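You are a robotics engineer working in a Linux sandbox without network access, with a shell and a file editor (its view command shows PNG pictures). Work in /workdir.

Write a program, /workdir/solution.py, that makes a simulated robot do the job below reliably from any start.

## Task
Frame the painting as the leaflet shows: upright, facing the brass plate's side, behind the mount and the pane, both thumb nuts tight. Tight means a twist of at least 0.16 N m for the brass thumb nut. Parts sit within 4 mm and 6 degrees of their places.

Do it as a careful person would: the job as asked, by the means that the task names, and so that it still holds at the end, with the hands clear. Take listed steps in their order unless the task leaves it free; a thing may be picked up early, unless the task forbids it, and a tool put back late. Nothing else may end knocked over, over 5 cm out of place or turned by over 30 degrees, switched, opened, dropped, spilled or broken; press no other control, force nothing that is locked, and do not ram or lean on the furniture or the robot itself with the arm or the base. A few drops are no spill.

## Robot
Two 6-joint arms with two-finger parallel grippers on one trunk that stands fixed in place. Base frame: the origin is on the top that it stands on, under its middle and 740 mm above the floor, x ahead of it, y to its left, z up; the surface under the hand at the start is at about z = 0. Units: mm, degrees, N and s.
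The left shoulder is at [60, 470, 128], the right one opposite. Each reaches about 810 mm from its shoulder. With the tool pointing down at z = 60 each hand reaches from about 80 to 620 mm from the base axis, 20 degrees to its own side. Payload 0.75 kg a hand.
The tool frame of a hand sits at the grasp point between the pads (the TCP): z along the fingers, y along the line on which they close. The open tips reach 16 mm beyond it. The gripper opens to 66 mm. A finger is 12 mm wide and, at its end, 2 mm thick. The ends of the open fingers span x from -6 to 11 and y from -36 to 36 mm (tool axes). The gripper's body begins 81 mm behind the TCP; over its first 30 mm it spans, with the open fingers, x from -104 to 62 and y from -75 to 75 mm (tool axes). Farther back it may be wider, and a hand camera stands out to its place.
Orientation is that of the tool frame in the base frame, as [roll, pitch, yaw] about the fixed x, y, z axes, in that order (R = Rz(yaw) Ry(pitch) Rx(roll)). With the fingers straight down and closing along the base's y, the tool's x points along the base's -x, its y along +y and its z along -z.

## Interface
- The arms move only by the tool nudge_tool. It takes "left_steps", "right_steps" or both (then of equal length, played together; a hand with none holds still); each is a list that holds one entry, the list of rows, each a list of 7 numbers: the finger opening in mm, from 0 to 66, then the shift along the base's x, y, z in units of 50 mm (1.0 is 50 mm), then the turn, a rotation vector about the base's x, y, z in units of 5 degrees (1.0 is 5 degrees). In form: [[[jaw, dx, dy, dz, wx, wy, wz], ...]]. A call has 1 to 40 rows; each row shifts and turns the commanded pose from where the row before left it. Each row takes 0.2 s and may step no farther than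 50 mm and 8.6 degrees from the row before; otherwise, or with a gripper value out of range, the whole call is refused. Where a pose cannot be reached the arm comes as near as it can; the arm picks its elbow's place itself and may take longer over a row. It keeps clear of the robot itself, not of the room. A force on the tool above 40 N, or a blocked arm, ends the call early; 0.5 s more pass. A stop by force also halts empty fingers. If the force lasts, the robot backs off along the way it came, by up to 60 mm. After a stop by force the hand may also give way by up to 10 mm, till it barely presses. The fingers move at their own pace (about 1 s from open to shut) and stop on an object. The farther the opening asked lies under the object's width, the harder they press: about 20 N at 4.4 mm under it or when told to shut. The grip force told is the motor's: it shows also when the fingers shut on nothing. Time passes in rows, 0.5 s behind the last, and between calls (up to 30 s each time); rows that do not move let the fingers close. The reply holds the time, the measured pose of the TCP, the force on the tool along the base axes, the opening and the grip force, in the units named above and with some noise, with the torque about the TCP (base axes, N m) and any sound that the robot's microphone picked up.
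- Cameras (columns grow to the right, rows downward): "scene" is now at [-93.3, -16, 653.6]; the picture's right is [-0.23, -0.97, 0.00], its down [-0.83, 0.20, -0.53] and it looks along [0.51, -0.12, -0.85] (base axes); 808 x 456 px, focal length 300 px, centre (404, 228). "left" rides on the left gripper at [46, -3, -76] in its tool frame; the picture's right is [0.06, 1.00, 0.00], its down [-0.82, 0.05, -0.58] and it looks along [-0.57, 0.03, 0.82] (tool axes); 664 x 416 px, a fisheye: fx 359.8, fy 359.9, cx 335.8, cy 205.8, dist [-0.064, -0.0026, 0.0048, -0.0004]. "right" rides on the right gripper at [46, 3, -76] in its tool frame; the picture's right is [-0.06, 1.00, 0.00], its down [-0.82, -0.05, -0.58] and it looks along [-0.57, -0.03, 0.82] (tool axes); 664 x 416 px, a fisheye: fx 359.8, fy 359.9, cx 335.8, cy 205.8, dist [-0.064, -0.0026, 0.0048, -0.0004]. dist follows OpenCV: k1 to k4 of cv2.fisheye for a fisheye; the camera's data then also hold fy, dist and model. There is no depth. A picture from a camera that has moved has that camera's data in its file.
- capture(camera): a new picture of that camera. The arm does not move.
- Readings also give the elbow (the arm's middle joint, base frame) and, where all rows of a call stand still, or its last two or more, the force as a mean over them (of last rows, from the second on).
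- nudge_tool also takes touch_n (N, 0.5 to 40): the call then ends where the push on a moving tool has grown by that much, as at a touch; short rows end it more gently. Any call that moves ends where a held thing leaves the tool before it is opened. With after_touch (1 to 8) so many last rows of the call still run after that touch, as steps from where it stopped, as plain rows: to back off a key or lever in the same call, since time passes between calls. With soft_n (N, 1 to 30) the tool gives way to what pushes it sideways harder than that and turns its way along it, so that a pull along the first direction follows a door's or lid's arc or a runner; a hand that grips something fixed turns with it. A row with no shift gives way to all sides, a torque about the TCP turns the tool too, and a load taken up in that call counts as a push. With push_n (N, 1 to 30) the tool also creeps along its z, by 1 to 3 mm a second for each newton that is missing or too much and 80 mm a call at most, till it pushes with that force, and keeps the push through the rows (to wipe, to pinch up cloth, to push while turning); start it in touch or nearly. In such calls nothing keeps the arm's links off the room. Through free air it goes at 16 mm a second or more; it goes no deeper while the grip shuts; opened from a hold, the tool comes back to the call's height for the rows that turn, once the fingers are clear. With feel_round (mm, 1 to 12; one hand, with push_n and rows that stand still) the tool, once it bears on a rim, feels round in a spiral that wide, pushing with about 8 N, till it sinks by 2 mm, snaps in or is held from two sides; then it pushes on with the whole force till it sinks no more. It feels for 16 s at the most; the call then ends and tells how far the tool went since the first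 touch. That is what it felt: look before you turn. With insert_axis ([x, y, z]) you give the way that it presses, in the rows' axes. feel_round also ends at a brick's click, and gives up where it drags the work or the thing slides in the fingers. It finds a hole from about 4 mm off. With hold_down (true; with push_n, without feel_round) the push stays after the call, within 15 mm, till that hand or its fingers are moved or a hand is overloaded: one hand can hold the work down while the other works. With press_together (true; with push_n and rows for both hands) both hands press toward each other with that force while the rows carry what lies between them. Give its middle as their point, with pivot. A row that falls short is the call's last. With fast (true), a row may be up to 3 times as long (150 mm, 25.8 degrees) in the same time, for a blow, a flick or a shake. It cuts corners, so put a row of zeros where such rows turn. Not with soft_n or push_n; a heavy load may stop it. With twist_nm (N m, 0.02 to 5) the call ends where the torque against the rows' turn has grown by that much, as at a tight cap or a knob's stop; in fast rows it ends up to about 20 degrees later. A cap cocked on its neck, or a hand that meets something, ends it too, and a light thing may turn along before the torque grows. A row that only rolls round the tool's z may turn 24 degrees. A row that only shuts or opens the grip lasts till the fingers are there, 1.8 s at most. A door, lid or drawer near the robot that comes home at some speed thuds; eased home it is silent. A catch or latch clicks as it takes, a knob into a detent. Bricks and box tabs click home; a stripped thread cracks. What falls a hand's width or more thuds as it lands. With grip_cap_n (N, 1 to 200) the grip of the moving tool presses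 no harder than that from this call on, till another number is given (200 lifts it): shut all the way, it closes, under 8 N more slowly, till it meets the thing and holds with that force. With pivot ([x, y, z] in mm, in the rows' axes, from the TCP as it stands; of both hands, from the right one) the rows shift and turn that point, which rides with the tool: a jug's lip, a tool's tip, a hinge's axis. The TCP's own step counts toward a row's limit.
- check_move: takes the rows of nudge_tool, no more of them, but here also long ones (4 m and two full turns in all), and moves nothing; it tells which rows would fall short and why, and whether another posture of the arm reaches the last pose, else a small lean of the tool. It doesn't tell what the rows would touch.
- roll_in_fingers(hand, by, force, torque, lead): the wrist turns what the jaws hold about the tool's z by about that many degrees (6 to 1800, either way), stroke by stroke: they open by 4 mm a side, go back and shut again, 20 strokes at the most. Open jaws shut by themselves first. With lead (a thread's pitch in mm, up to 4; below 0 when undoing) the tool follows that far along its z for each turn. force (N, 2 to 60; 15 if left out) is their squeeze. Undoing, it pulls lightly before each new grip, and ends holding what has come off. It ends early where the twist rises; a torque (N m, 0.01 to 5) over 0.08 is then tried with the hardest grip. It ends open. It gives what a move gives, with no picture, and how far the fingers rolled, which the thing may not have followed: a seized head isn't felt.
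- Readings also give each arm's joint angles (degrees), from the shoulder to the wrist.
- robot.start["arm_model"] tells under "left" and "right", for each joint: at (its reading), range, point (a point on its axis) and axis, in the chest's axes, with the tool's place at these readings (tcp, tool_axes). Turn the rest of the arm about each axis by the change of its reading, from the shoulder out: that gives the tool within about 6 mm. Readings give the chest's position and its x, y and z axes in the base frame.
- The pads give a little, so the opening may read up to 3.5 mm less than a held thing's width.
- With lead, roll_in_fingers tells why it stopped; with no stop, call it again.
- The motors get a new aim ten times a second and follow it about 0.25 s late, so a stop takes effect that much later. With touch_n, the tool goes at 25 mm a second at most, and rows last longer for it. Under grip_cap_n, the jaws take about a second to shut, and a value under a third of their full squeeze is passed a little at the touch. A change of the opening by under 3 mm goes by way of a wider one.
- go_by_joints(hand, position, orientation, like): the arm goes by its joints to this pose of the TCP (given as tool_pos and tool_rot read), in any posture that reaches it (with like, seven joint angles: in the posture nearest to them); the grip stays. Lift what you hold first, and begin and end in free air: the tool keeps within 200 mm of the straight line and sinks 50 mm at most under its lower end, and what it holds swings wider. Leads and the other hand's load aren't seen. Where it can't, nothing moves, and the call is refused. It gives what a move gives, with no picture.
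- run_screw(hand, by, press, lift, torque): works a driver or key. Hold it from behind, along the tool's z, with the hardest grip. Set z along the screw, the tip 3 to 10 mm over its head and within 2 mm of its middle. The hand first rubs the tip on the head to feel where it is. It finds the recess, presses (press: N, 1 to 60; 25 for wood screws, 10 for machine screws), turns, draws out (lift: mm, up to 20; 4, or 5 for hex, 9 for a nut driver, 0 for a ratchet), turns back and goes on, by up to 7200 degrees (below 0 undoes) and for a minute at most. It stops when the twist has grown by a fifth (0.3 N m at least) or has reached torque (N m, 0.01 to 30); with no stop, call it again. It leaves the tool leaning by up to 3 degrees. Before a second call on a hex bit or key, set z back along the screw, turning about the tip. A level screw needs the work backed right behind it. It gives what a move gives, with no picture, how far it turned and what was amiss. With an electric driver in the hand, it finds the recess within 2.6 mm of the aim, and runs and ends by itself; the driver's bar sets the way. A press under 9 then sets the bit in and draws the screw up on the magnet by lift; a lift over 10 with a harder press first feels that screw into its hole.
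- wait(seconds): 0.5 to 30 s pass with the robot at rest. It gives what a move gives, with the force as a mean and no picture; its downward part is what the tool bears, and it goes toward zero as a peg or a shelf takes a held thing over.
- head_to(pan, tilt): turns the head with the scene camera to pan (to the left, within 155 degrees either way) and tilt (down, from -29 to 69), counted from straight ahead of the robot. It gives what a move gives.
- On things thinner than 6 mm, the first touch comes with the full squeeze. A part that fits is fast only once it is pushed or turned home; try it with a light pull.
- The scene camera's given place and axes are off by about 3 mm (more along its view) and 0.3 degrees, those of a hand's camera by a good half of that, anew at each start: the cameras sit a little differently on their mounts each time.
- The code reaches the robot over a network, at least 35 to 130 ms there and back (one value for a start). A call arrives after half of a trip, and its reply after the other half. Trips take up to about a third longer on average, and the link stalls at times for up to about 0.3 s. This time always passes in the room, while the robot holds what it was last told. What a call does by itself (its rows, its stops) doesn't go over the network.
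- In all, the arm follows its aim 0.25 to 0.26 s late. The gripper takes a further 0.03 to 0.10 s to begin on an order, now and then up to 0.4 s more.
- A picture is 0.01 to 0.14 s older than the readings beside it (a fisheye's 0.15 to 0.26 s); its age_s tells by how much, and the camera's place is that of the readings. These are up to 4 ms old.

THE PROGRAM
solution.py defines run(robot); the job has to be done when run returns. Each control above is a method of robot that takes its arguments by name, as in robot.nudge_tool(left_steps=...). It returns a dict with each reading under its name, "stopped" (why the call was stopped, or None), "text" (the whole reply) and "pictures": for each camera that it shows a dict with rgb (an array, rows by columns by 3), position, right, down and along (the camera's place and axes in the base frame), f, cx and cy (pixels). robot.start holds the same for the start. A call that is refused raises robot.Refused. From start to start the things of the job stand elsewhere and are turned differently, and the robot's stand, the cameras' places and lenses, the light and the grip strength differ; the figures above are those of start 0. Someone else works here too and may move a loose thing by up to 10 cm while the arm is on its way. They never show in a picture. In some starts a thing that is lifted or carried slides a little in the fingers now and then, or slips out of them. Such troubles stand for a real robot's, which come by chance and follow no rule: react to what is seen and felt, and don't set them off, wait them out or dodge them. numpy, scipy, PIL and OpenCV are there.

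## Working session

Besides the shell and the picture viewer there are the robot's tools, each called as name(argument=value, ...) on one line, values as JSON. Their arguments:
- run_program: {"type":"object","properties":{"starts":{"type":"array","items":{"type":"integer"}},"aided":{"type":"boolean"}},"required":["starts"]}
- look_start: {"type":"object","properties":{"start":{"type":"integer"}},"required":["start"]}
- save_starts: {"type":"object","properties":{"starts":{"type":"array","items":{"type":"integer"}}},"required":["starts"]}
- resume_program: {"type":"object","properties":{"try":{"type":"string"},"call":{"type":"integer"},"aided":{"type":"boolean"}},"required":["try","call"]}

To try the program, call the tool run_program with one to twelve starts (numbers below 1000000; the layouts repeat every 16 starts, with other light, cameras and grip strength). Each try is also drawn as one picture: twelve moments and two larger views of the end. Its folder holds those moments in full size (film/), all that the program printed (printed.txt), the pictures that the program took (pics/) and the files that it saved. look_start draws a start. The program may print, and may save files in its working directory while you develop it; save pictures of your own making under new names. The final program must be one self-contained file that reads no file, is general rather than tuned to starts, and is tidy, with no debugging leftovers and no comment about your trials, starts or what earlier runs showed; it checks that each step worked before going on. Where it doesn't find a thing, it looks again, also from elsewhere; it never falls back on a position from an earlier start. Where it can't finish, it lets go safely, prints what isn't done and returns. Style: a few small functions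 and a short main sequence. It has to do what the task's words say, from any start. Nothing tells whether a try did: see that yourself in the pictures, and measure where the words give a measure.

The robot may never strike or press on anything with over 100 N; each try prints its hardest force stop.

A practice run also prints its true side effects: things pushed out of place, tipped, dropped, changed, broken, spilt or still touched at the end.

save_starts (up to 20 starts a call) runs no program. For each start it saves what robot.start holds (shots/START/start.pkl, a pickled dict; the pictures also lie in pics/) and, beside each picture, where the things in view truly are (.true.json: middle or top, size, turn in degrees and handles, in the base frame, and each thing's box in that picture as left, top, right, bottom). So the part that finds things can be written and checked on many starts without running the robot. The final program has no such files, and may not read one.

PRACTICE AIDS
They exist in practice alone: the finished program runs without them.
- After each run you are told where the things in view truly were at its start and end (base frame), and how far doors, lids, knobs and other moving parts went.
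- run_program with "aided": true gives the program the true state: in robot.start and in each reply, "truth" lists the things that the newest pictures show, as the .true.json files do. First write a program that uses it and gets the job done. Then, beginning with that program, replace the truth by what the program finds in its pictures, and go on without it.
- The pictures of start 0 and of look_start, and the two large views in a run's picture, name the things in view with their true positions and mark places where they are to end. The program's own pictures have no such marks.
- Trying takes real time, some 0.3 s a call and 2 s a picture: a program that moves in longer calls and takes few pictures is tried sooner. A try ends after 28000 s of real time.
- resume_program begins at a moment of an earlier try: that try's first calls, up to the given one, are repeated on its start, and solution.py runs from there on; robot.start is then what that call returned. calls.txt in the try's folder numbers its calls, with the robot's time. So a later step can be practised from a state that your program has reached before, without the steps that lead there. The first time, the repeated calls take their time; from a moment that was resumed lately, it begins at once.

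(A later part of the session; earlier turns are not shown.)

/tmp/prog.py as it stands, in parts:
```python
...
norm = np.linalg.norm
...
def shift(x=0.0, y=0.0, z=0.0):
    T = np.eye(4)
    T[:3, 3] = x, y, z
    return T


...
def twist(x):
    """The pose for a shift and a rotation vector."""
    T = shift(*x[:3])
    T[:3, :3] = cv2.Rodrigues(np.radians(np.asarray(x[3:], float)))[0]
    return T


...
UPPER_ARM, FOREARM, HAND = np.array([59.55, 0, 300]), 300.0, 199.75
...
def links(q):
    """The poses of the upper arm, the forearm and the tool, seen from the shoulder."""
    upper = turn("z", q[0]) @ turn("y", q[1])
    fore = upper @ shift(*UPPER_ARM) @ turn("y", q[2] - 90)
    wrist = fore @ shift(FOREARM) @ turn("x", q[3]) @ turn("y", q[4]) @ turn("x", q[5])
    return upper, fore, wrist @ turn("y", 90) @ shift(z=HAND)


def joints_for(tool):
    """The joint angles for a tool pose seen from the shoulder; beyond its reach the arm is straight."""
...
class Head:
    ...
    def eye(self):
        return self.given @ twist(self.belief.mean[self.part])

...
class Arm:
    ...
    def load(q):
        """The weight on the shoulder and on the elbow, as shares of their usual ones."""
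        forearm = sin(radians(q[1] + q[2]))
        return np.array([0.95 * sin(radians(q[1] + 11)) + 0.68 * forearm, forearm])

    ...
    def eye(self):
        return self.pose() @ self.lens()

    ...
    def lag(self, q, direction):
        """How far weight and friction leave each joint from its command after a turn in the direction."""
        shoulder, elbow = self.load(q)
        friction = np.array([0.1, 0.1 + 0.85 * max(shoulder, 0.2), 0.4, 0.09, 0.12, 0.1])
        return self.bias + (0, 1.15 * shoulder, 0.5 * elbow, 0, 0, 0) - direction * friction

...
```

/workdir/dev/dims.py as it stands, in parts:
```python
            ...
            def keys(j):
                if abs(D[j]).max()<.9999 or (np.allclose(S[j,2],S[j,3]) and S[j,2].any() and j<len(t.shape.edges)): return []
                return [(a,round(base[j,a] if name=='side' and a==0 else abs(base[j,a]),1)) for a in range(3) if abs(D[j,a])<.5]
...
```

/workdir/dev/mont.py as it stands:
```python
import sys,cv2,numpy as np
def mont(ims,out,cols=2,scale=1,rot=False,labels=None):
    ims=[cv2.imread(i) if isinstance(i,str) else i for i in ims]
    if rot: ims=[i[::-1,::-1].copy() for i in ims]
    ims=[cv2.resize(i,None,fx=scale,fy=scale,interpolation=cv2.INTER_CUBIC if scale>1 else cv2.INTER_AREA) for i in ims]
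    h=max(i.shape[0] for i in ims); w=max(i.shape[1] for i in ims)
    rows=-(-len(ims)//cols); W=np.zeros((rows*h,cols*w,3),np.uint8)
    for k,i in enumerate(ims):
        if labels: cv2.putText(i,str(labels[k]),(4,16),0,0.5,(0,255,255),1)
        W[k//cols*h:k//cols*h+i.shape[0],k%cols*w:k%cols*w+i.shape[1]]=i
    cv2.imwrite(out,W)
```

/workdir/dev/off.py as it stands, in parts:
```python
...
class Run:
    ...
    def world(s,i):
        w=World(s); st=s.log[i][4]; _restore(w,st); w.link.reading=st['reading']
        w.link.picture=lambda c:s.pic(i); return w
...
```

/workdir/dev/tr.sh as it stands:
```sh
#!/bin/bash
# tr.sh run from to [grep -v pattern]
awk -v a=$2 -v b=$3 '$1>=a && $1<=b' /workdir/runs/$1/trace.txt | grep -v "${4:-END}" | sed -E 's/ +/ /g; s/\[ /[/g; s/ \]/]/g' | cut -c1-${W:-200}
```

```bash
cd /workdir && W=175 dev/tr.sh 012_start17 335 560 'capture\|fits\|END\|plinth0\|move . [345] \|> holds' | head -90
```

```text
335 move l 8 t 681.10 [332.0 16.5 184.8 | 179.9 0.1 -90.2] lag [-0.12 -0.32 1.39 0.17 -0.99 -0.02] w 22.60 F [2.2, -4.9, 5.1] 
337 = True thumb nut10[331.5 16.8 165.1 | -0.1 0.1 60.0] mid [331.5 16.8 175.6] TRUE [331.0, 11.0, 177.0] -30 0 inhand [-0.3 0.2 19.6 | 179.8 -0.2 -150.1] Q r.48 l.61 r.60 l.5
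338 move l 11 t 685.00 [330.8 19.2 203.8 | -179.2 -1.4 -90.1] lag [-0.07 2.48 1.04 0.16 -0.52 -0.04] w 22.60 F [7.4, -11.0, 0.0] 
340 = True thumb nut10[330.7 19.1 184.3 | -1.6 1.0 60.0] mid [330.5 19.4 194.7] TRUE [330.0, 14.0, 196.0] -30 2 inhand [-0.4 0.2 19.6 | 179.8 -0.2 -150.2] Q r.64 l.65 r.65 l.6
340 > line_up thumb nut10[330.7 19.1 184.3 | -1.6 1.0 60.0] (right left)
344 = True thumb nut10[330.6 19.4 175.1 | -0.6 0.4 59.7] mid [330.5 19.5 185.6] TRUE [330.0, 14.0, 187.0] -30 1 inhand [-0.5 0.2 19.7 | 179.7 -0.3 -150.2] Q r.64 l.62 r.61 l.5
344 < line_up None thumb nut10[330.6 19.4 175.1 | -0.6 0.4 59.7]
345 move l 8 t 692.20 [331.5 17.4 183.9 | 179.6 0.4 -90.2] lag [-0.06 -0.34 1.39 0.19 -0.68 -0.01] w 22.60 F [-1.5, 2.6, 6.1] 
347 = True thumb nut10[331.1 17.8 164.2 | 0.2 0.0 60.0] mid [331.1 17.8 174.7] TRUE [331.0, 12.0, 176.0] -30 0 inhand [-0.3 0.2 19.7 | 179.7 -0.2 -150.2] Q r.54 l.56 r.54 l.52
348 move l 11 t 696.10 [330.9 19.2 199.9 | -179.6 -1.0 -90.2] lag [-0. 2.81 1.1 0.14 -0.43 0.] w 22.60 F [-1.8, 1.5, -6.6] 
350 = True thumb nut10[330.7 19.1 180.3 | -1.2 0.8 60.0] mid [330.6 19.4 190.8] TRUE [330.0, 14.0, 193.0] -30 1 inhand [-0.4 0.2 19.7 | 179.7 -0.2 -150.2] Q r.61 l.61 r.58 l.6
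350 > line_up thumb nut10[330.7 19.1 180.3 | -1.2 0.8 60.0] (right left)
354 = True thumb nut10[330.1 19.7 173.0 | -0.3 0.3 59.9] mid [330.1 19.8 183.5] TRUE [330.0, 14.0, 185.0] -30 0 inhand [-0.4 0.2 19.7 | 179.6 -0.2 -150.2] Q r.67 l.60 r.61 l.6
354 < line_up None thumb nut10[330.1 19.7 173.0 | -0.3 0.3 59.9]
355 move l 7 t 702.80 [331.3 18.3 182.9 | 179.5 0.6 -90.3] lag [-0.08 -0.42 1.25 0.3 -0.73 0.12] w 22.60 F [-2.6, 4.0, 5.3] 
357 = True thumb nut10[331.0 18.7 163.0 | 0.4 -0.1 59.9] mid [331. 18.7 173.5] TRUE [331.0, 13.0, 175.0] -30 1 inhand [-0.4 0.2 19.7 | 179.7 -0.1 -150.2] Q r.58 l.63 r.62 l.62
357 > tighten left thumb nut10[331.0 18.7 163.0 | 0.2 0.1 59.9] right thumb nut (right left)
361 = True thumb nut10[330.7 18.4 162.4 | 0.2 0.1 59.9] mid [330.8 18.4 172.9] TRUE [330.0, 14.0, 172.0] -29 0 Q r.57 l.54 r.57 l.53 l.59 r.50
365 move l 39 t 720.70 [331.5 18.8 178.4 | -179.6 0.7 -25.2] lag [0. 1.06 -0.36 0.29 0.33 -0.48] w 22.60 F [-2.7, 5.5, 0.4] 
367 move l 15 t 725.70 [331.7 18.0 172.9 | 179.4 0.6 -90.0] lag [0.01 1.03 0.75 0.18 -0.73 0.24] w 37.40 F [8.1, -13.8, 7.9] 
369 = True thumb nut10[330.7 18.9 162.0 | 0.2 0.1 60.0] mid [330.8 18.9 172.5] TRUE [330.0, 14.0, 172.0] 36 0 Q r.68 l.54 r.67 l.54 l.58 r.58
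375 move l 39 t 742.10 [331.5 18.8 179.4 | -179.7 0.8 -25.1] lag [-0.03 1.19 -0.31 0.18 0.74 -0.58] w 22.60 F [0.5, -1.0, 4.1] 
377 move l 15 t 747.20 [330.9 17.6 173.7 | 179.5 0.7 -89.7] lag [-0.22 1.1 0.98 0.36 -0.45 -0.09] w 37.60 F [1.5, -3.6, 1.4] 
379 = True thumb nut10[332.9 21.0 161.1 | 0.2 0.1 60.5] mid [333. 20.9 171.6] TRUE [332.0, 16.0, 171.0] 99 0 Q r.61 l.55 r.61 l.56 l.56 r.61
387 move l 39 t 766.30 [334.4 22.8 189.5 | 179.6 -0.4 -24.3] lag [0.1 2.11 0.31 0.31 0.49 -0.87] w 22.90 F [-8.4, 14.9, -15.3] 
389 move l 15 t 771.30 [334.7 21.7 185.5 | -179.7 -0.7 -89.0] lag [0.08 2.01 1.27 0.28 -0.53 -0.26] w 37.90 F [-3.8, 5.1, -6.8] 
391 = True thumb nut10[332.6 19.9 159.8 | 0.2 0.1 60.6] mid [332.7 19.9 170.3] TRUE [332.0, 15.0, 170.0] 161 0 Q r.63 l.60 r.67 l.58 l.64 r.62
399 move l 40 t 792.40 [331.6 19.0 185.1 | 179.5 -0.3 -25.2] lag [-0.07 2.3 0.38 0.23 0.11 -0.39] w 22.90 F [5.2, -9.7, -1.8] 
401 move l 15 t 797.40 [333.0 19.9 183.2 | -179.8 -0.7 -89.3] lag [0.09 1.92 1.43 0.26 -0.72 -0.19] w 37.90 F [-3.2, 4.7, -5.2] 
403 = True thumb nut10[330.1 19.0 158.6 | 0.2 0.1 59.9] mid [330.2 18.9 169.1] TRUE [329.0, 14.0, 169.0] -138 0 Q r.62 l.56 r.67 l.58 l.59 r.60
407 move l 40 t 813.30 [329.1 20.0 180.8 | -180.0 0.1 -25.4] lag [0.03 2.28 0.46 0.46 0.11 -0.47] w 23.20 F [-3.0, 5.4, -12.3] 
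409 move l 15 t 818.50 [329.7 18.7 179.3 | 179.9 -0.3 -90.2] lag [0.09 2.22 0.86 0.26 -0.6 0.37] w 38.20 F [11.3, -16.6, 5.0] 
411 = True thumb nut10[329.2 18.0 158.3 | 0.2 0.1 59.6] mid [329.2 18. 168.8] TRUE [329.0, 13.0, 168.0] -75 0 Q r.58 l.60 r.59 l.59 l.60 r.57
419 move l 39 t 840.00 [330.0 17.7 174.8 | -179.4 0.5 -25.7] lag [0.1 0.94 0.25 0.49 0.28 -0.27] w 23.20 F [-3.5, 7.3, 0.4] 
421 move l 15 t 845.00 [331.6 17.4 173.2 | -180.0 0.5 -90.2] lag [0.22 0.73 0.96 0.52 -0.63 0.35] w 38.20 F [-0.1, 3.5, 0.0] 
423 = True thumb nut10[329.0 17.6 158.0 | 0.2 0.1 59.7] mid [329.1 17.5 168.5] TRUE [329.0, 13.0, 168.0] -10 0 Q r.63 l.54 r.63 l.53 l.55 r.62
426 move l 40 t 859.20 [327.3 18.9 179.9 | -180.0 0.3 -25.7] lag [0.09 2.21 0.76 0.24 0.02 -0.38] w 23.00 F [-10.4, 18.2, -19.0] 
428 move l 15 t 864.30 [327.9 17.3 178.4 | -179.9 -0.3 -90.2] lag [0.03 1.9 1.61 0.34 -1.18 0.1] w 38.00 F [13.0, -19.1, 7.3] 
430 = True thumb nut10[327.4 16.9 156.6 | 0.2 0.1 59.3] mid [327.5 16.9 167.1] TRUE [327.0, 12.0, 167.0] 57 0 Q r.51 l.52 r.53 l.53 l.57 r.54
438 move l 39 t 881.10 [327.2 16.7 178.4 | -179.0 -0.0 170.3] lag [0.09 1.69 1.73 -0.42 -1.26 -196.35] w 22.90 F [9.4, -13.5, 10.1] stopped in row 13 (left hand): the torque g
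440 move l 7 t 884.50 [326.4 18.6 183.9 | -179.8 0.8 -89.1] lag [-0.44 1.27 -3.33 1.27 3.37 -1.23] w 37.90 F [-10.9, 19.5, -8.7] 
442 = True thumb nut10[326.5 16.8 156.2 | 0.2 0.1 59.0] mid [326.5 16.8 166.7] TRUE [326.0, 12.0, 166.0] -40 0 Q r.58 l.56 r.57 l.55 l.59 r.61
449 < holds True thumb nut10[326.5 16.8 156.2 | 0.2 0.1 59.0]
450 move l 40 t 903.60 [327.4 16.2 194.0 | -178.2 0.2 -144.2] lag [-0.55 2.38 -2.19 1.16 1.6 -1.62] w 0.00 F [8.1, -16.2, 5.3] 
451 move l 33 t 910.80 [327.2 20.1 209.7 | 178.9 -0.6 -24.6] lag [0.01 3.47 -7.24 0.17 6.2 -1.38] w 0.00 F [-11.1, 18.0, -9.0] 
453 move l 15 t 916.00 [326.8 19.6 210.1 | -178.4 -1.8 -89.2] lag [-0.48 1.75 -4.2 1.34 3.61 -1.] w 38.00 F [-11.0, 18.5, -9.6] 
455 = True thumb nut10[326.3 16.7 156.2 | 0.2 0.1 58.9] mid [326.4 16.7 166.7] TRUE [326.0, 12.0, 166.0] -40 0 Q r.70 l.67 r.67 l.67 l.69 r.69
463 move l 40 t 935.50 [327.0 19.7 210.3 | 178.7 -1.1 -24.4] lag [-0.08 3.36 -6.91 0.3 5.82 -1.59] w 0.00 F [-7.0, 11.9, -5.5] 
465 move l 15 t 940.90 [326.7 20.7 209.9 | -178.4 -1.8 -88.8] lag [-0.44 1.84 -4.09 1.35 3.77 -1.34] w 38.00 F [-10.0, 16.1, -8.1] 
467 = True thumb nut10[326.4 16.7 156.3 | 0.2 0.1 59.0] mid [326.4 16.7 166.8] TRUE [326.0, 12.0, 166.0] -40 0 Q r.72 l.68 r.70 l.68 l.69 r.71
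475 move l 40 t 960.40 [328.6 20.4 209.9 | 178.6 -0.9 -24.1] lag [0.13 3.56 -7.17 0.11 5.96 -1.68] w 0.00 F [5.4, -8.5, 5.7] 
477 move l 15 t 965.60 [327.1 21.1 210.6 | -178.4 -2.0 -88.9] lag [-0.41 1.63 -3.85 1.26 3.56 -1.15] w 38.00 F [-6.4, 12.5, -5.5] 
479 = True thumb nut10[326.3 16.8 156.2 | 0.2 0.1 58.9] mid [326.4 16.7 166.7] TRUE [326.0, 12.0, 166.0] -40 0 Q r.70 l.70 r.68 l.71 l.70 r.69
487 move l 40 t 985.20 [325.7 20.0 210.4 | 178.7 -0.8 -24.4] lag [0. 3.38 -6.99 0.13 6.09 -1.68] w 0.00 F [-10.5, 16.1, -8.4] 
489 move l 15 t 990.40 [325.4 20.5 209.8 | -178.6 -1.9 -88.8] lag [-0.38 1.67 -3.78 1.14 3.61 -1.42] w 38.00 F [-7.4, 12.7, -7.1] 
491 = True thumb nut10[326.4 16.7 156.2 | 0.2 0.1 59.0] mid [326.4 16.7 166.7] TRUE [326.0, 12.0, 166.0] -40 0 Q r.70 l.63 r.68 l.64 l.68 r.68
499 move l 40 t 1009.70 [327.9 21.5 210.7 | 178.9 -0.8 -24.1] lag [-0.02 3.49 -7.26 0.31 6.34 -1.72] w 0.00 F [-0.7, 2.9, 0.4] 
501 move l 15 t 1015.10 [328.0 21.4 210.5 | -178.3 -1.9 -88.7] lag [-0.43 1.75 -4.09 1.41 3.68 -1.28] w 38.00 F [0.7, -0.5, 2.4] 
503 = True thumb nut10[326.4 16.7 156.2 | 0.2 0.1 59.0] mid [326.4 16.7 166.7] TRUE [326.0, 12.0, 166.0] -40 0 Q r.70 l.70 r.70 l.69 l.70 r.69
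511 move l 40 t 1034.70 [327.7 21.0 210.9 | 178.6 -0.9 -24.3] lag [0.07 3.31 -6.91 0.09 6.01 -1.53] w 0.00 F [-4.5, 8.5, -2.9] 
513 move l 15 t 1039.90 [327.6 20.0 211.9 | -178.3 -2.1 -88.8] lag [-0.44 2.08 -4.86 1.28 4.03 -1.29] w 38.00 F [4.2, -5.1, 5.9] 
515 = True thumb nut10[326.3 16.7 156.3 | 0.2 0.1 58.9] mid [326.3 16.7 166.8] TRUE [326.0, 12.0, 166.0] -40 0 Q r.69 l.64 r.67 l.63 l.65 r.69
523 move l 40 t 1059.30 [325.8 20.0 210.4 | 178.8 -0.8 -24.4] lag [-0.01 3.49 -7.15 0.21 6.2 -1.69] w 0.00 F [1.8, -1.9, 2.7] 
525 move l 15 t 1064.80 [326.2 19.8 211.1 | -178.3 -2.0 -88.9] lag [-0.41 1.91 -4.4 1.34 3.78 -1.33] w 38.00 F [2.3, -4.0, 3.5] 
527 = True thumb nut10[326.3 16.7 156.3 | 0.2 0.1 59.0] mid [326.3 16.7 166.8] TRUE [326.0, 12.0, 166.0] -40 0 Q r.70 l.66 r.70 l.68 l.67 r.69
535 move l 40 t 1084.60 [328.1 21.3 210.5 | 178.6 -0.8 -24.0] lag [0.13 3.32 -6.88 0.05 5.99 -1.77] w 0.00 F [-0.6, 2.4, 0.7] 
537 move l 15 t 1090.00 [327.6 22.0 209.7 | -178.5 -1.9 -88.7] lag [-0.32 1.56 -3.58 1.22 3.49 -1.25] w 38.00 F [-3.3, 7.1, -2.5] 
539 = True thumb nut10[326.3 16.7 156.3 | 0.3 0.1 58.9] mid [326.4 16.7 166.8] TRUE [326.0, 12.0, 166.0] -40 0 Q r.70 l.69 r.70 l.70 l.69 r.70
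547 move l 40 t 1109.60 [327.8 20.8 210.4 | 178.5 -0.9 -24.0] lag [0.08 3.27 -6.76 0.05 5.79 -1.82] w 0.00 F [-0.3, 2.2, 1.1] 
549 move l 15 t 1115.00 [327.2 21.7 210.7 | -178.5 -1.9 -88.9] lag [-0.37 1.71 -3.99 1.23 3.79 -1.12] w 38.00 F [-3.0, 5.7, -0.6] 
551 = True thumb nut10[326.3 16.7 156.3 | 0.3 0.1 58.9] mid [326.3 16.7 166.8] TRUE [326.0, 12.0, 166.0] -40 0 Q r.69 l.64 r.69 l.64 l.64 r.69
559 move l 40 t 1134.50 [328.3 20.7 209.7 | 178.6 -1.0 -24.1] lag [0.08 3.33 -6.72 0.17 5.67 -1.68] w 0.00 F [3.1, -5.0, 4.5] 
559 TROUBLE the thumb nut does not get tight
559 > free_hands right thumb nut
```

```bash
cd /workdir && cat dev/lag2.py; cat dev/off.py; W=190 dev/tr.sh 012_start18 405 480 'capture\|fits\|END\|plinth0\|move . [45] \|> holds' | head -60
```

```text
from off import *
D=[]
for d in sorted(glob.glob('/workdir/runs/'+sys.argv[1])):
    R=Run(d.split('/')[-1]); prev=[None,None]
    for i,e in R.log.items():
        if e[1]!='nudge_tool': continue
        a=int('right_steps' in e[2]); cmd,q=e[4][a]
        if prev[a] is not None and not e[3]['stopped'] and i<385: D.append((R.startno,a,i,q,q-prev[a][1],q-cmd,cmd-prev[a][0]))
        prev=[x for x in e[4]]
def dz(q,j):
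    e=np.eye(6)[j]*.01; A,B=links(q),links(q+e); return np.r_[(B[2]-A[2])[2,[0,2]],(B[2]@shift(z=-HAND)-A[2]@shift(z=-HAND))[2,3]/300,(B[1]-A[1])[2,3]/300]/np.radians(.01)
for j in range(6):
    S=[x for x in D if 0.15<abs(x[4][j])<6 and x[4][j]*x[6][j]>0 and abs(x[4]).max()<8]
    G=np.array([dz(x[3],j) for x in S]); s=np.sign([x[4][j] for x in S]); y=np.array([x[5][j] for x in S])
    X=np.c_[np.ones(len(s))*(j in(0,)),s,G]
    if j in(1,2): X=np.c_[X,s*G[:,2]]
    w=np.ones(len(y))
    for _ in range(5):
        c=np.linalg.lstsq(np.vstack([X*w[:,None],.05*np.eye(X.shape[1])]),np.r_[y*w,np.zeros(X.shape[1])],rcond=None)[0]; r=y-X@c; w=1/np.hypot(1,r/.2)
    print(j,len(S),'c',c,'mad %.2f'%(1.48*np.median(abs(r))),'plain %.2f'%(1.48*np.median(abs(y-np.where(s>0,np.median(y[s>0]),np.median(y[s<0]))))))
    out=[]
    for k in sorted({x[:2] for x in S}):
        m=np.array([x[:2]==k for x in S]); 
        if (m&(s>0)).sum()>2 and (m&(s<0)).sum()>2: out.append('%d%s %.2f/%.2f'%(k[0],'lr'[k[1]],np.median(r[m&(s>0)]),np.median(r[m&(s<0)])))
    print('    ',' '.join(out))
for j in (0,3,4,5):
    seq={}
    for x in D:
        if abs(x[4][j])>0.1: seq.setdefault(x[:2],[]).append((x[2],x[5][j]+0.1*np.sign(x[4][j]),abs(x[4]).max()))
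    print(j,['%d: %.2f'%(k,1.48*np.median([abs(a[1]-b[1]) for s in seq.values() for a,b in zip(s,s[k:]) if a[2]<8 and b[2]<8])/2**.5) for k in (1,2,3,5,10,20,40)])
for x in D:
    if x[0]==8 and x[1]==0 and 240<x[2]<272: print(x[2],'dcmd',x[6][[0,3,4,5]],'dq',x[4][[0,3,4,5]],'lag',x[5][[0,3,4,5]])
import sys,pickle,glob,json,time; sys.path[:0]=['/tmp','/workdir/dev']
import prog; from prog import *; from prog import _restore,_pp
from mont import mont
def truth(start):
    T=json.load(open(f'/workdir/shots/{start%16}/pics/000_scene.true.json'))['things']; return [(t['name'].split()[-1],tpose(t)) for t in T]
def tpose(t):
    n=t['name'].split()[-1]; x,y,_=t['centre']; P=shift(x,y,t['foot_top_z'][0])@turn('z',t['yaw']+(0 if n=='side' else 90))
    return P@shift({'side':4,'leaflet':-96.5}.get(n,0))
class Run:
    def __init__(s,name):
        s.dir=glob.glob(f'/workdir/runs/{name}')[0]; s.log={e[0]:e for e in pickle.load(open(s.dir+'/log.pkl','rb'))}
        s.startno=int(s.dir.split('start')[1].split('_')[0]); s.start=pickle.load(open('/workdir/shots/0/start.pkl','rb'))
        s.caps=[i for i,e in s.log.items() if e[1]=='capture']
        s.files=[f for f in sorted(glob.glob(s.dir+'/pics/*.png'),key=lambda f:int(f.split('/')[-1].split('_')[0])) if not f.split('/')[-1].startswith('000')][-len(s.caps):]
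    def pic(s,i):
        e=s.log[i]; p=dict(e[3]['pictures'][e[2]['camera']]); p['rgb']=cv2.imread(s.files[s.caps.index(i)])[...,::-1].copy(); return p
    def world(s,i):
        w=World(s); st=s.log[i][4]; _restore(w,st); w.link.reading=st['reading']
        w.link.picture=lambda c:s.pic(i); return w
    def view(s,i,w=None):
        if w is None: w=s.world(i)
        else: w.link.reading=s.log[i][4]['reading']; w.link.picture=lambda c:s.pic(i)
        c=s.log[i][2]['camera']; v=(w.head if c=='scene' else w.arms[c=='right']).view(); v.rgb=s.pic(i)['rgb']; return w,v
def draw(w,v,things=None,scale=2,box=None,gain=1.3,fits=()):
    im=cv2.resize(np.clip(v.rgb[...,::-1]*gain,0,255).astype(np.uint8),None,fx=scale,fy=scale,interpolation=cv2.INTER_CUBIC)
    F=[]
    for t in (w.known() if things is None else things):
        F.append(Fit(v,t.shape,inverse(v.camera.eye())@t.pose(),np.eye(6),w.screens(v,[t])))
    for f in F+list(fits):
        for u in f.edges(f.pose)[0]: cv2.circle(im,tuple(np.rint(((u+.5)*scale-.5)*16).astype(int).tolist()),12,(0,255,0) if f in F else (255,0,255),-1,cv2.LINE_AA,4)
    if box is not None: b=(np.maximum(box,0)*scale).astype(int); im=im[b[1]:b[3],b[0]:b[2]]
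    return im.copy()
def around(v,P,r): u=v.pixels(np.array(P,float)); return np.r_[u-r,u+r]
pp=_pp
406 move r 3 t 744.80 [326.9 -137.1 176.9 | -180.0 -0.1 19.7] lag [-0.16 0.33 0.91 -0.26 -0.2 -0.4] w 23.10 F [-4.8, -7.5, 1.3] 
407 move r 40 t 753.40 [327.1 -137.0 175.8 | -180.0 0.3 84.0] lag [-0.13 0.67 0.62 -0.36 0.16 -0.64] w 23.10 F [-4.0, -6.3, -0.1] 
408 move r 3 t 754.80 [327.3 -136.4 175.9 | 179.8 0.2 84.1] lag [-0.05 0.65 0.63 -0.47 -0.03 -0.65] w 38.10 F [-1.9, -3.9, -1.0] 
409 move r 15 t 758.30 [328.1 -137.0 176.7 | -180.0 0.2 19.4] lag [-0.35 0.67 0.45 -0.12 0.17 -0.3] w 38.10 F [-5.9, -9.5, -6.1] 
411 = True thumb nut10[326.8 -137.1 156.9 | 0.0 0.1 -1.0] mid [326.8 -137.1 167.4] TRUE [328.0, -136.0, 167.0] 36 0 Q l.59 r.63 l.57 r.63 r.68 l.46
413 move r 3 t 762.40 [327.6 -136.8 176.0 | -180.0 -0.3 19.7] lag [-0.35 2.36 0.13 -0.21 -0.14 -0.64] w 23.10 F [8.8, 10.6, 1.7] 
414 move r 39 t 767.60 [327.0 -137.5 175.9 | 179.9 0.4 -104.6] lag [-0.51 2.1 0.52 0.14 -0.38 -172.3] w 22.40 F [-1.2, -1.0, 0.1] stopped in row 17 (right hand): the torque grew by the amoun
415 move r 3 t 769.00 [327.1 -137.7 175.9 | -180.0 0.4 -103.8] lag [0. -0.05 0.07 -0.06 -0.07 -0.79] w 38.50 F [2.2, 1.8, 2.1] 
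416 move r 8 t 771.10 [325.8 -139.2 178.0 | -179.5 1.8 19.9] lag [-0.53 0.67 -1.36 1.08 2.31 -1.44] w 38.50 F [-7.6, -9.5, -4.8] 
418 = True thumb nut10[326.7 -137.0 156.2 | 0.0 0.1 -1.1] mid [326.7 -137. 166.7] TRUE [328.0, -136.0, 166.0] -74 0 Q l.47 r.58 l.57 r.36 r.60 l.50
420 move r 3 t 774.80 [325.0 -137.4 181.5 | -179.5 1.4 20.3] lag [-0.84 2.69 -1.6 1.14 2.48 -1.43] w 38.50 F [0.7, -0.1, -5.1] 
421 move r 3 t 776.00 [325.2 -137.2 182.0 | -179.5 1.4 20.4] lag [-0.93 2.78 -1.87 1.26 2.72 -1.65] w 38.50 F [0.1, 1.4, -3.7] 
422 move r 3 t 777.20 [325.1 -137.2 182.4 | -179.7 1.2 20.5] lag [-0.88 2.77 -1.97 1.12 2.81 -1.69] w 38.50 F [1.6, 1.1, -4.0] 
423 move r 3 t 778.30 [324.7 -136.8 182.8 | -179.6 1.1 20.6] lag [-0.89 2.68 -2.05 1.28 2.84 -1.74] w 38.50 F [3.8, 4.6, -1.1] 
424 move r 3 t 779.50 [325.1 -136.1 183.1 | -179.5 0.9 20.7] lag [-0.92 2.68 -2.21 1.4 2.79 -1.83] w 38.50 F [6.5, 6.7, 1.2] 
425 move r 3 t 781.70 [327.3 -136.9 182.9 | -180.0 0.3 20.5] lag [-0.87 2.63 -2.11 0.67 2.46 -1.52] w 22.80 F [7.0, 6.5, 0.0] 
425 < holds True thumb nut10[326.7 -137.0 156.2 | 0.0 0.1 -1.1]
426 move r 40 t 794.20 [332.0 -140.7 183.5 | -179.0 -0.6 -30.2] lag [-1.44 1.75 -0.96 0.13 0.92 -7.35] w 0.00 F [6.1, 6.1, 4.2] stopped in row 36 (right hand): the held thing left the tool; 
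426 TROUBLE the right arm was stopped: stopped in row 36 (right hand): the held thing left the tool; the commanded pose is now the measured one
426 > free_hands right thumb nut
427 move r 3 t 795.70 [331.6 -140.5 183.4 | -178.9 -0.4 -29.8] lag [-0.01 -0.07 0.12 0.14 -0.13 -0.42] w 11.90 F [-1.1, -0.7, -1.5] 
428 move r 9 t 798.10 [330.5 -141.5 236.8 | -176.9 -0.8 -29.8] lag [0.03 1.14 0.11 0.15 0.09 -0.41] w 11.90 F [-2.4, -1.2, -5.2] 
428 < free_hands None
429 move l 33 t 805.50 [257.3 488.1 302.7 | 180.0 0.6 -175.3] lag [0.12 -0.66 0.68 0.3 -0.38 0.38] w 66.10 F [-0.4, -0.9, 4.1] 
430 go_by_joints {'hand': 'right', 'position': [329.16944894065773, -137.87625789945554, 246.79616735002347], 'orientation': [-174.20047754598164, -1.9684053688950782, -27.598953519737783]} 
431 move r 29 t 812.70 [261.0 -486.8 300.1 | -179.5 0.4 175.1] lag [0.13 1.13 0.03 -0.03 -0.39 -0.34] w 11.90 F [7.4, 0.3, 5.1] 
432 head_to {'pan': 0, 'tilt': 55} None 
433 = True leaflet1[507.9 -383.3 1.0 | -0.1 0.1 -5.3] mid [604. -392.2 17.3] TRUE [603.0, -388.0, 133.0] -95 0 Q h.83 h.83
433 confirm True leaflet 0.93
433 = True thumb nut9[230.4 -397.3 -0.1 | 0.0 -0.0 -46.9] mid [230.4 -397.3 10.4] TRUE [234.0, -396.0, 11.0] -86 0 Q h.84 h.84
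433 confirm True thumb nut 1.00
433 > choose right thumb nut
433 < choose (1.99 right grip[0.0 -0.0 19.5 | 180.0 0.0 -0.0] 3)
433 > choose right thumb nut
433 < choose (8.78 right grip[0.0 0.0 19.5 | 180.0 0.0 90.0] 3)
433 > pick right thumb nut10[326.7 -137.0 156.2 | 0.0 0.1 -1.1] grip[0.0 0.0 19.5 | 180.0 0.0 90.0] 23.65
434 move r 25 t 822.40 [324.0 -136.2 232.5 | 179.3 -0.2 88.9] lag [-0.2 -0.03 0.79 0. 0.28 -0.2] w 66.10 F [-5.8, -9.0, -4.1] 
435 confirm False plinth -0.25
435 TROUBLE the thumb nut is not where it was
435 > free_hands right thumb nut
435 < free_hands None
436 move r 25 t 828.40 [260.1 -486.0 300.3 | -179.5 0.1 174.7] lag [0.36 1.16 -0.03 -0.06 -0.05 0.48] w 66.10 F [5.5, 0.2, 3.3] 
437 head_to {'pan': 0, 'tilt': 55} None 
438 = True leaflet1[507.8 -383.3 1.1 | -0.1 0.1 -5.3] mid [603.9 -392.1 17.3] TRUE [603.0, -388.0, 133.0] -95 0 Q h.82 h.83
438 confirm True leaflet 0.94
438 = True thumb nut9[230.4 -397.2 -0.1 | 0.0 -0.0 -46.8] mid [230.4 -397.2 10.4] TRUE [234.0, -396.0, 11.0] -86 0 Q h.84 h.84
438 confirm True thumb nut 1.00
438 > choose right thumb nut
438 < choose (1.99 right grip[0.0 -0.0 19.5 | 180.0 0.0 -0.0] 3)
438 > choose right thumb nut
438 < choose (9.78 right grip[-0.0 -0.0 19.5 | -180.0 0.0 -90.0] 0)
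438 > pick right thumb nut10[326.7 -137.0 156.2 | 0.0 0.1 -1.1] grip[-0.0 -0.0 19.5 | -180.0 0.0 -90.0] 23.65
439 move r 25 t 837.40 [324.8 -136.7 230.6 | -179.3 0.2 -91.4] lag [-0.32 -0.04 1.17 -0. -0.09 0.19] w 66.10 F [-6.4, -7.0, -3.0] 
440 confirm True plinth 0.07
442 confirm True plinth 0.01
443 move r 9 t 842.40 [315.5 -133.3 177.1 | -179.5 -0.1 -93.3] lag [0.07 0.32 -0.22 -0.06 0.45 -0.08] w 47.90 F [0.4, 1.8, 4.3] 
444 move r 3 t 843.60 [315.3 -133.3 176.4 | -179.5 -0.2 -93.3] lag [0.13 0.35 -0.15 -0.07 0.43 -0.04] w 47.90 F [-1.1, 0.6, 3.8] 
445 move r 3 t 844.70 [316.0 -133.2 176.4 | -179.5 -0.1 -93.4] lag [0.16 0.32 0.43 -0.13 0.32 0.09] w 47.90 F [-4.8, -5.3, -1.0] 
446 move r 3 t 845.90 [316.1 -133.0 176.4 | -179.5 0.0 -93.4] lag [0.27 0.25 0.45 -0.2 0.18 0.19] w 47.90 F [-4.6, -4.9, -0.3] 
447 move r 3 t 847.10 [317.6 -133.2 176.5 | -179.4 0.1 -93.3] lag [0.22 0.24 0.37 -0.32 -0. 0.05] w 47.90 F [-2.9, -1.2, 1.1] 
```

```bash
cd /workdir; cd dev && cat > lag3.py <<'E'
from off import *
D=[]
for d in sorted(glob.glob('/workdir/runs/01[02]_*')):
    R=Run(d.split('/')[-1]); prev=[None,None]; ok=[True,True]; gf=[]
    for i,e in R.log.items():
        if e[1]=='go_by_joints': ok[e[2]['hand']=='right']=True
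        if e[1]!='nudge_tool': continue
        a=int('right_steps' in e[2]); cmd,q=e[4][a]; n=('left','right')[a]
        if e[3]['stopped']:
            ok[a]=False
            if 'torque' in e[3]['stopped']: print(R.startno,i,e[2].get('twist_nm'),e[3]['stopped'][:20],e[3][n+'_ft_torque'],e[3][n+'_gripper_force'])
        rows=e[2][n+'_steps'][0]
        if prev[a] is not None and ok[a] and rows[0][0]>0 and len(rows)>2:
            # direction of the last moving row in joint space
            T=links(cmd)[2]; r=np.array(rows[-3]); B=T.copy(); B[:3,3]-=r[1:4]*50; B[:3,:3]=twist(np.r_[0,0,0,-r[4:]*5])[:3,:3]@T[:3,:3]
            D.append((d,a,i,q,q-prev[a][1],q-cmd,cmd-prev[a][0],cmd-joints_for(B)))
        prev=[x for x in e[4]]
print(e[3].keys() if 0 else '')
pickle.dump(D,open('/tmp/lagD.pkl','wb')); print(len(D))
R=Run('012_start18'); print(R.log[414][3]['text'][:600])
E
python3 lag3.py
```

```text
16 353 0.1 stopped in row 7 (ri [-0.03, 0.1, -0.15] 32.6
16 365 0.23 stopped in row 15 (r [0.2, -0.15, -0.09] 33.4
16 496 0.1 stopped in row 14 (l [0.17, 0.19, -0.19] 32.8
16 508 0.23 stopped in row 8 (le [-0.07, -0.09, -0.12] 33.3
17 438 0.1 stopped in row 13 (l [0.32, 0.17, -0.22] 20.2
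18 414 0.1 stopped in row 17 (r [0.08, -0.17, -0.2] 27.2
20 523 0.1 stopped in row 22 (l [0.26, 0.05, -0.2] 33.5
24 376 0.1 stopped in row 15 (r [0.27, -0.05, -0.18] 32.9
24 388 0.23 stopped in row 17 (r [0.31, -0.21, -0.04] 33.5
24 539 0.1 stopped in row 14 (l [-0.2, -0.08, -0.14] 33.2
24 551 0.23 stopped in row 20 (l [-0.21, -0.16, 0.01] 33.0
26 443 0.1 stopped in row 16 (l [0.1, -0.02, -0.16] 33.1
26 738 0.1 stopped in row 35 (l [0.01, -0.03, -0.03] 32.4
27 373 0.1 stopped in row 15 (r [0.06, -0.08, -0.08] 32.8
27 385 0.23 stopped in row 17 (r [0.05, -0.1, -0.11] 33.1
27 508 0.1 stopped in row 14 (l [-0.02, 0.23, -0.16] 33.1
27 533 0.1 stopped in row 3 (le [-0.21, -0.23, -0.17] 33.2
27 545 0.23 stopped in row 3 (le [-0.24, -0.31, -0.04] 33.1
29 447 0.1 stopped in row 3 (ri [0.31, -0.1, -0.04] 27.4
29 460 0.1 stopped in row 7 (ri [-0.36, 0.06, -0.16] 26.6
29 472 0.23 stopped in row 27 (r [0.3, 0.0, -0.04] 27.1
29 606 0.1 stopped in row 14 (l [0.2, 0.1, -0.07] 27.3
29 618 0.23 stopped in row 12 (l [0.13, 0.15, -0.04] 26.8

1718
t: 767.6
left_tool_pos: [199.6, -32.3, 277.4]
left_tool_rot: [178.6, 35.3, 145.1]
left_force: [-0.3, 0.4, -0.4]
left_ft_torque: [0.05, 0.0, 0.0]
left_gripper_width: 66.1
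left_gripper_force: 0.1
left_joint angles: [84.5, 17.2, 0.0, 64.5, -27.9, 76.5, 51.3]
left_elbow: [74.1, 324.9, 396.8]
right_tool_pos: [326.1, -132.1, 176.5]
right_tool_rot: [-179.0, 1.6, -101.8]
right_force: [-1.2, -1.0, 0.1]
right_ft_torque: [0.08, -0.17, -0.2]
right_gripper_width: 22.4
right_gripper_force: 27.2
right_joint angles: [51.9, 12.9, 0.0, 83.0, -0.2, 82.2, -26.4]
right_elbow: [137.1, -372.2, 406.8]
right joints al
```

```bash
cd /workdir/dev && cat > t.py <<'E'
from off import *
for d in sorted(glob.glob('/workdir/runs/01[012]_*')):
    R=Run(d.split('/')[-1]); gf=[]; out=[]
    ids=sorted(R.log)
    def nut(i,step,p):
        while i in R.log:
            T=[t for t in R.log[i][3].get('truth',[]) if 'nut' in t['name'] and norm(np.array(t['centre'])-p)<40]
            if T and R.log[i][1]=='capture': return T[0]['yaw'],T[0]['foot_top_z']
            i+=step
    for i,e in R.log.items():
        if e[1]!='nudge_tool': continue
        a=int('right_steps' in e[2]); n=('left','right')[a]
        if e[2][n+'_steps'][0][0][0]==0: gf.append((a,e[3][n+'_gripper_force']))
        if e[3]['stopped'] and 'torque' in e[3]['stopped']:
            p=np.array(e[3][n+'_tool_pos']); out.append((i,e[2]['twist_nm'],e[3]['stopped'][11:18],nut(i,-1,p),nut(i,1,p)))
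    print(d[-12:],[np.median([f for a,f in gf if a==k]) for k in (0,1)])
    for o in out: print('   ',*o)
print(Run('012_start18').log[414][3]['stopped'])
E
python3 t.py 2>/dev/null; W=200 ./tr.sh 011_start3 60 200 'capture\|fits\|END\|plinth0\|move . [3] ' | tail -32; ls ../runs/012_start16 | head; tail -30 ../runs/012_start16/printed.txt | cut -c1-300
```

```text
s/010_start0 [np.float64(20.0), np.float64(20.0)]
s/010_start3 [np.float64(33.0), np.float64(32.95)]
s/010_start6 [np.float64(23.0), np.float64(22.299999999999997)]
s/010_start8 [np.float64(33.0), np.float64(32.5)]
s/011_start3 [np.float64(nan), np.float64(33.0)]
    468 0.1 row 19  (25.0, [156.0, 177.0]) (-118.0, [156.0, 177.0])
/012_start16 [np.float64(33.0), np.float64(32.8)]
    353 0.1 row 7 ( (-47.0, [156.0, 177.0]) (-97.0, [156.0, 177.0])
    365 0.23 row 15  (-97.0, [156.0, 177.0]) (-105.0, [156.0, 177.0])
    496 0.1 row 14  (-67.0, [156.0, 177.0]) (-167.0, [156.0, 177.0])
    508 0.23 row 8 ( (-167.0, [156.0, 177.0]) (-175.0, [156.0, 177.0])
/012_start17 [np.float64(19.95), np.float64(20.2)]
    438 0.1 row 13  (57.0, [156.0, 177.0]) (-40.0, [156.0, 177.0])
/012_start18 [np.float64(27.0), np.float64(27.0)]
    414 0.1 row 17  (36.0, [156.0, 177.0]) (-74.0, [156.0, 177.0])
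/012_start20 [np.float64(32.9), np.float64(32.9)]
    523 0.1 row 22  (-144.0, [156.0, 177.0]) (44.0, [156.0, 177.0])
/012_start24 [np.float64(33.0), np.float64(33.0)]
    376 0.1 row 15  (-57.0, [156.0, 177.0]) (-167.0, [156.0, 177.0])
    388 0.23 row 17  (-167.0, [156.0, 177.0]) (-174.0, [156.0, 177.0])
    539 0.1 row 14  (63.0, [156.0, 177.0]) (-40.0, [156.0, 177.0])
    551 0.23 row 20  (-40.0, [156.0, 177.0]) (-54.0, [156.0, 177.0])
/012_start26 [np.float64(32.95), np.float64(32.95)]
    443 0.1 row 16  (150.0, [156.0, 177.0]) (37.0, [156.0, 177.0])
    738 0.1 row 35  (-6.0, [156.0, 177.0]) None
/012_start27 [np.float64(33.0), np.float64(33.0)]
    373 0.1 row 15  (-180.0, [156.0, 177.0]) (71.0, [156.0, 177.0])
    385 0.23 row 17  (71.0, [156.0, 177.0]) (63.0, [156.0, 177.0])
    508 0.1 row 14  (-66.0, [156.0, 177.0]) (-165.0, [156.0, 177.0])
    533 0.1 row 3 ( (-165.0, [156.0, 177.0]) (-175.0, [156.0, 177.0])
    545 0.23 row 3 ( (-175.0, [156.0, 177.0]) (-175.0, [156.0, 177.0])
/012_start29 [np.float64(27.1), np.float64(26.95)]
    447 0.1 row 3 ( (-176.0, [156.0, 177.0]) (173.0, [156.0, 177.0])
    460 0.1 row 7 ( (173.0, [156.0, 177.0]) (75.0, [156.0, 177.0])
    472 0.23 row 27  (75.0, [156.0, 177.0]) (65.0, [156.0, 177.0])
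    606 0.1 row 14  (-148.0, [156.0, 177.0]) (107.0, [156.0, 177.0])
    618 0.23 row 12  (107.0, [156.0, 177.0]) (104.0, [156.0, 177.0])
stopped in row 17 (right hand): the torque grew by the amount asked; the commanded pose is now the measured one
calls.txt
film
film.png
log.pkl
pics
printed.txt
solution.py
trace.txt
calls 515 cpu 92 troubles 0
```

```bash
cd /workdir/dev && cat > lag4.py <<'E'
from off import *
D=pickle.load(open('/tmp/lagD.pkl','rb'))
def dz(q,j):
    e=np.eye(6)[j]*.01; A,B=links(q),links(q+e); return -np.r_[(B[2]-A[2])[2,[0,2]],(B[2]@shift(z=-HAND)-A[2]@shift(z=-HAND))[2,3]/300,(B[1]-A[1])[2,3]/300]/np.radians(.01)
a0=Run('012_start16').world(433 if 0 else Run('012_start16').caps[0]).arms[0]
for j in range(6):
    S=[x for x in D if 0.25<abs(x[4][j]) and x[4][j]*x[6][j]>0 and x[7][j]*x[6][j]>0 and abs(x[4][:5]).max()<12]
    G=np.array([dz(x[3],j) for x in S]); s=np.sign([x[4][j] for x in S]); y=np.array([x[5][j] for x in S])
    keys=sorted({x[:2] for x in S}); K=np.array([[x[:2]==k for k in keys] for x in S],float)
    X=np.c_[s,G,s*abs(G[:,2] if j<3 else G[:,0]),K]
    w=np.ones(len(y)); reg=np.diag([.05]*6+[1]*len(keys))
    for _ in range(5):
        c=np.linalg.lstsq(np.vstack([X*w[:,None],reg]),np.r_[y*w,np.zeros(X.shape[1])],rcond=None)[0]; r=y-X@c; w=1/np.hypot(1,r/.2)
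    old=y-np.array([a0.lag(x[3],np.full(6,d))[j] for x,d in zip(S,s)])
    print(j,len(S),'fric %.2f'%c[0],'x,z,wrist,elbow',c[1:5],'fric*load %.2f'%c[5],'bias sd %.2f'%c[6:].std(),'mad %.2f'%(1.48*np.median(abs(r))),'old %.2f'%(1.48*np.median(abs(old))))
    if j in (1,2,4): print('    ',' '.join('%.2f/%.2f'%(np.median((r+K@c[6:])[(K[:,k]>0)&(s>0)]),np.median((r+K@c[6:])[(K[:,k]>0)&(s<0)])) for k in range(len(keys))))
E
python3 lag4.py 2>/dev/null
```

```text
0 200 fric -0.10 x,z,wrist,elbow [-0.  0.  0.  0.] fric*load -0.00 bias sd 0.05 mad 0.11 old 0.13
1 381 fric -0.14 x,z,wrist,elbow [-0.09  0.21  0.72  0.33] fric*load -0.64 bias sd 0.12 mad 0.22 old 0.27
     0.02/0.08 0.20/-0.08 -0.12/-0.30 -0.09/0.07 0.17/0.06 -0.48/-0.40 -0.17/-0.26 -0.12/0.14 0.04/0.15 0.00/0.36 0.08/-0.28 0.09/0.06 -0.16/0.10 0.13/0.20 0.06/0.08 -0.12/0.02 -0.03/-0.48 0.18/0.08 -0.05/0.06 -0.31/-0.39 0.04/0.28 0.02/-0.04 0.11/0.12 0.07/0.09
2 418 fric -0.33 x,z,wrist,elbow [ 0.11 -0.08  0.45 -0.  ] fric*load -0.10 bias sd 0.17 mad 0.25 old 0.37
     -0.21/-0.04 0.03/0.42 0.07/0.16 0.06/-0.16 -0.04/-0.02 nan/0.22 0.10/0.49 -0.09/-0.03 -0.17/-0.22 -0.44/-0.17 0.06/0.05 -0.14/-0.17 0.06/nan -0.19/0.62 0.31/-0.02 0.03/-0.01 0.51/0.51 -0.28/-0.30 0.48/0.32 0.23/0.50 -0.35/-0.58 -0.01/-0.10 -0.12/-0.18 0.08/0.15
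3 170 fric 0.05 x,z,wrist,elbow [ 0.01  0.75  0.   -0.  ] fric*load -0.13 bias sd 0.08 mad 0.15 old 0.24
4 441 fric -0.11 x,z,wrist,elbow [-0.13  0.31  0.    0.  ] fric*load -0.08 bias sd 0.13 mad 0.26 old 0.33
     0.11/0.14 -0.40/-0.15 -0.28/0.01 -0.04/-0.02 -0.23/-0.06 -0.58/-0.28 -0.39/-0.12 0.10/-0.04 0.20/-0.09 0.18/0.19 -0.33/-0.16 -0.04/-0.01 -0.12/-0.03 -0.31/0.13 -0.03/-0.22 0.02/-0.13 -0.21/-0.52 0.16/0.13 -0.45/-0.45 -0.49/-0.06 0.19/0.21 0.04/-0.08 0.05/0.07 -0.19/0.02
5 338 fric -0.08 x,z,wrist,elbow [-0.31 -0.    0.    0.  ] fric*load -1.15 bias sd 0.09 mad 0.21 old 0.24
```

```bash
cd /workdir/dev && cat > lag5.py <<'E'
from off import *
D=pickle.load(open('/tmp/lagD.pkl','rb'))
a0=Run('012_start16').world(Run('012_start16').caps[0]).arms[0]
def J(cmd):
    T=links(cmd)[2]; return np.array([(joints_for(shift(*e[:3])@T@twist(np.r_[0,0,0,e[3:]]))-joints_for(T))/1e-3 for e in np.eye(6)*1e-3]).T
tot={}
for k in sorted({x[:2] for x in D}):
    S=[x for x in D if x[:2]==k and x[3][2]>25]
    if len(S)<30: continue
    A=[];B=[];y=[];jj=[]
    for x in S:
        Jx=J(x[3]-x[5]); r=x[5]-a0.lag(x[3],np.sign(x[4]))
        for j in range(6):
            if 0.25<abs(x[4][j]) and x[4][j]*x[6][j]>0 and x[7][j]*x[6][j]>0 and abs(x[7][j])>.1: A.append(np.eye(6)[j]);B.append(Jx[j]);y.append(r[j]);jj.append(j)
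    y=np.array(y); jj=np.array(jj); out=[]
    for nm,X in (('joint',np.array(A)),('cart',np.array(B))):
        w=np.ones(len(y))
        for _ in range(5):
            c=np.linalg.lstsq(X*w[:,None],y*w,rcond=None)[0]; r=y-X@c; w=1/np.hypot(1,r/.2)
        out+=[nm,'%.2f'%(1.48*np.median(abs(r)))]; tot.setdefault(nm,[]).append(np.c_[jj,r])
    print(k[0][-11:],k[1],len(y),*out,c)
for nm,v in tot.items():
    v=np.vstack(v); print(nm,[round(1.48*np.median(abs(v[v[:,0]==j,1])),2) for j in range(6)])
E
python3 lag5.py 2>/dev/null; grep -m4 -A1 go_by ../runs/012_start16/trace.txt | cut -c1-250
```

```text
/010_start0 0 64 joint 0.20 cart 0.14 [-0.35 -0.09  0.27  0.15  0.01 -0.07]
/010_start0 1 42 joint 0.15 cart 0.13 [ 0.13 -0.1  -1.38  0.06 -0.04  0.08]
/010_start3 0 44 joint 0.16 cart 0.15 [ 0.35  0.21  1.24 -0.26 -0.13  0.12]
/010_start3 1 64 joint 0.21 cart 0.23 [ 0.56 -0.33  0.62 -0.11 -0.09 -0.09]
/010_start6 0 56 joint 0.18 cart 0.12 [ 0.56 -0.28 -0.71 -0.03  0.18 -0.12]
012_start16 0 76 joint 0.28 cart 0.25 [ 0.09 -0.24  0.38 -0.08  0.23 -0.14]
012_start16 1 96 joint 0.20 cart 0.18 [ 1.11  0.6   0.92  0.11 -0.01  0.25]
012_start17 0 145 joint 0.35 cart 0.24 [ 0.41  0.23 -0.7   0.03  0.21 -0.  ]
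012_start17 1 47 joint 0.11 cart 0.08 [ 0.37  0.59  0.34  0.04 -0.06  0.01]
012_start18 0 43 joint 0.14 cart 0.17 [-0.13 -0.42  1.62 -0.04 -0.06  0.29]
012_start18 1 75 joint 0.25 cart 0.20 [ 0.37  0.27 -0.22 -0.19  0.   -0.2 ]
012_start20 0 120 joint 0.24 cart 0.25 [-0.92 -0.62 -1.28 -0.08 -0.09  0.1 ]
012_start20 1 55 joint 0.15 cart 0.15 [-0.31 -0.16  0.82 -0.15  0.1   0.07]
012_start24 0 81 joint 0.36 cart 0.23 [-0.77  1.18 -1.66  0.12  0.31  0.36]
012_start24 1 95 joint 0.26 cart 0.18 [ 0.79  0.46  0.63 -0.07  0.17  0.08]
012_start26 0 169 joint 0.33 cart 0.23 [ 0.56  0.02 -0.8   0.14  0.2  -0.01]
012_start26 1 35 joint 0.39 cart 0.17 [ 0.33 -1.9   0.66  0.28  0.1   0.06]
012_start27 0 82 joint 0.23 cart 0.16 [ 0.5  -0.52  0.62  0.07 -0.12  0.36]
012_start27 1 81 joint 0.16 cart 0.15 [ 0.47 -0.23  0.41  0.06  0.05  0.03]
012_start29 0 61 joint 0.17 cart 0.15 [-0.61 -1.35  0.01  0.12  0.14  0.32]
012_start29 1 92 joint 0.20 cart 0.20 [-0.42 -0.01 -0.31  0.08 -0.07  0.05]
joint [np.float64(0.11), np.float64(0.22), np.float64(0.29), np.float64(0.17), np.float64(0.28), np.float64(0.21)]
cart [np.float64(0.12), np.float64(0.17), np.float64(0.21), np.float64(0.2), np.float64(0.2), np.float64(0.19)]
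1 go_by_joints {'hand': 'left', 'position': [288.39999999999986, 206.30000000000013, 300.6], 'orientation': [179.5, -0.4000000000000133, -179.99999999999997]} None 
2   move l 9 t 3.20 [183.0 326.5 304.0 | 179.3 -0.6 180.0] lag [-0.28  1.13  0.05 -0.03 -0.22 -0.29] w 66.00 F [5.5, -6.0, 5.9] 
--
4 go_by_joints {'hand': 'right', 'position': [280.0, -75.49999999999994, 263.70000000000005], 'orientation': [-179.30000000000004, -0.4000000000000006, -179.9]} None 
5   move r 14 t 10.90 [152.4 -307.2 306.7 | -178.9 -0.6 -179.9] lag [-0.4   1.16 -0.5  -0.03  0.64 -0.42] w 66.00 F [3.4, 4.8, 6.7] 
--
371 go_by_joints {'hand': 'right', 'position': [296.50202962113815, -57.178839006162264, 224.00519032796274], 'orientation': [176.87461963175647, -3.465652490354177, 12.399149004421771]} None 
372   move r 35 t 748.80 [259.7 -488.7 300.3 | -179.3 0.2 174.7] lag [ 0.08  0.93  0.04  0.01 -0.2  -0.32] w 48.40 F [7.6, 0.4, 5.3] 
--
513 go_by_joints {'hand': 'left', 'position': [301.2080297412506, 119.02006852124288, 245.3991365885251], 'orientation': [-178.82021947177813, -6.75254221901325, -90.57336777858507]} None 
514   move l 25 t 1039.60 [260.4 486.5 299.3 | -179.3 -0.0 -175.1] lag [-0.35  1.04  0.1   0.1  -0.08 -0.49] w 47.90 F [7.3, 0.3, 5.9] 
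```

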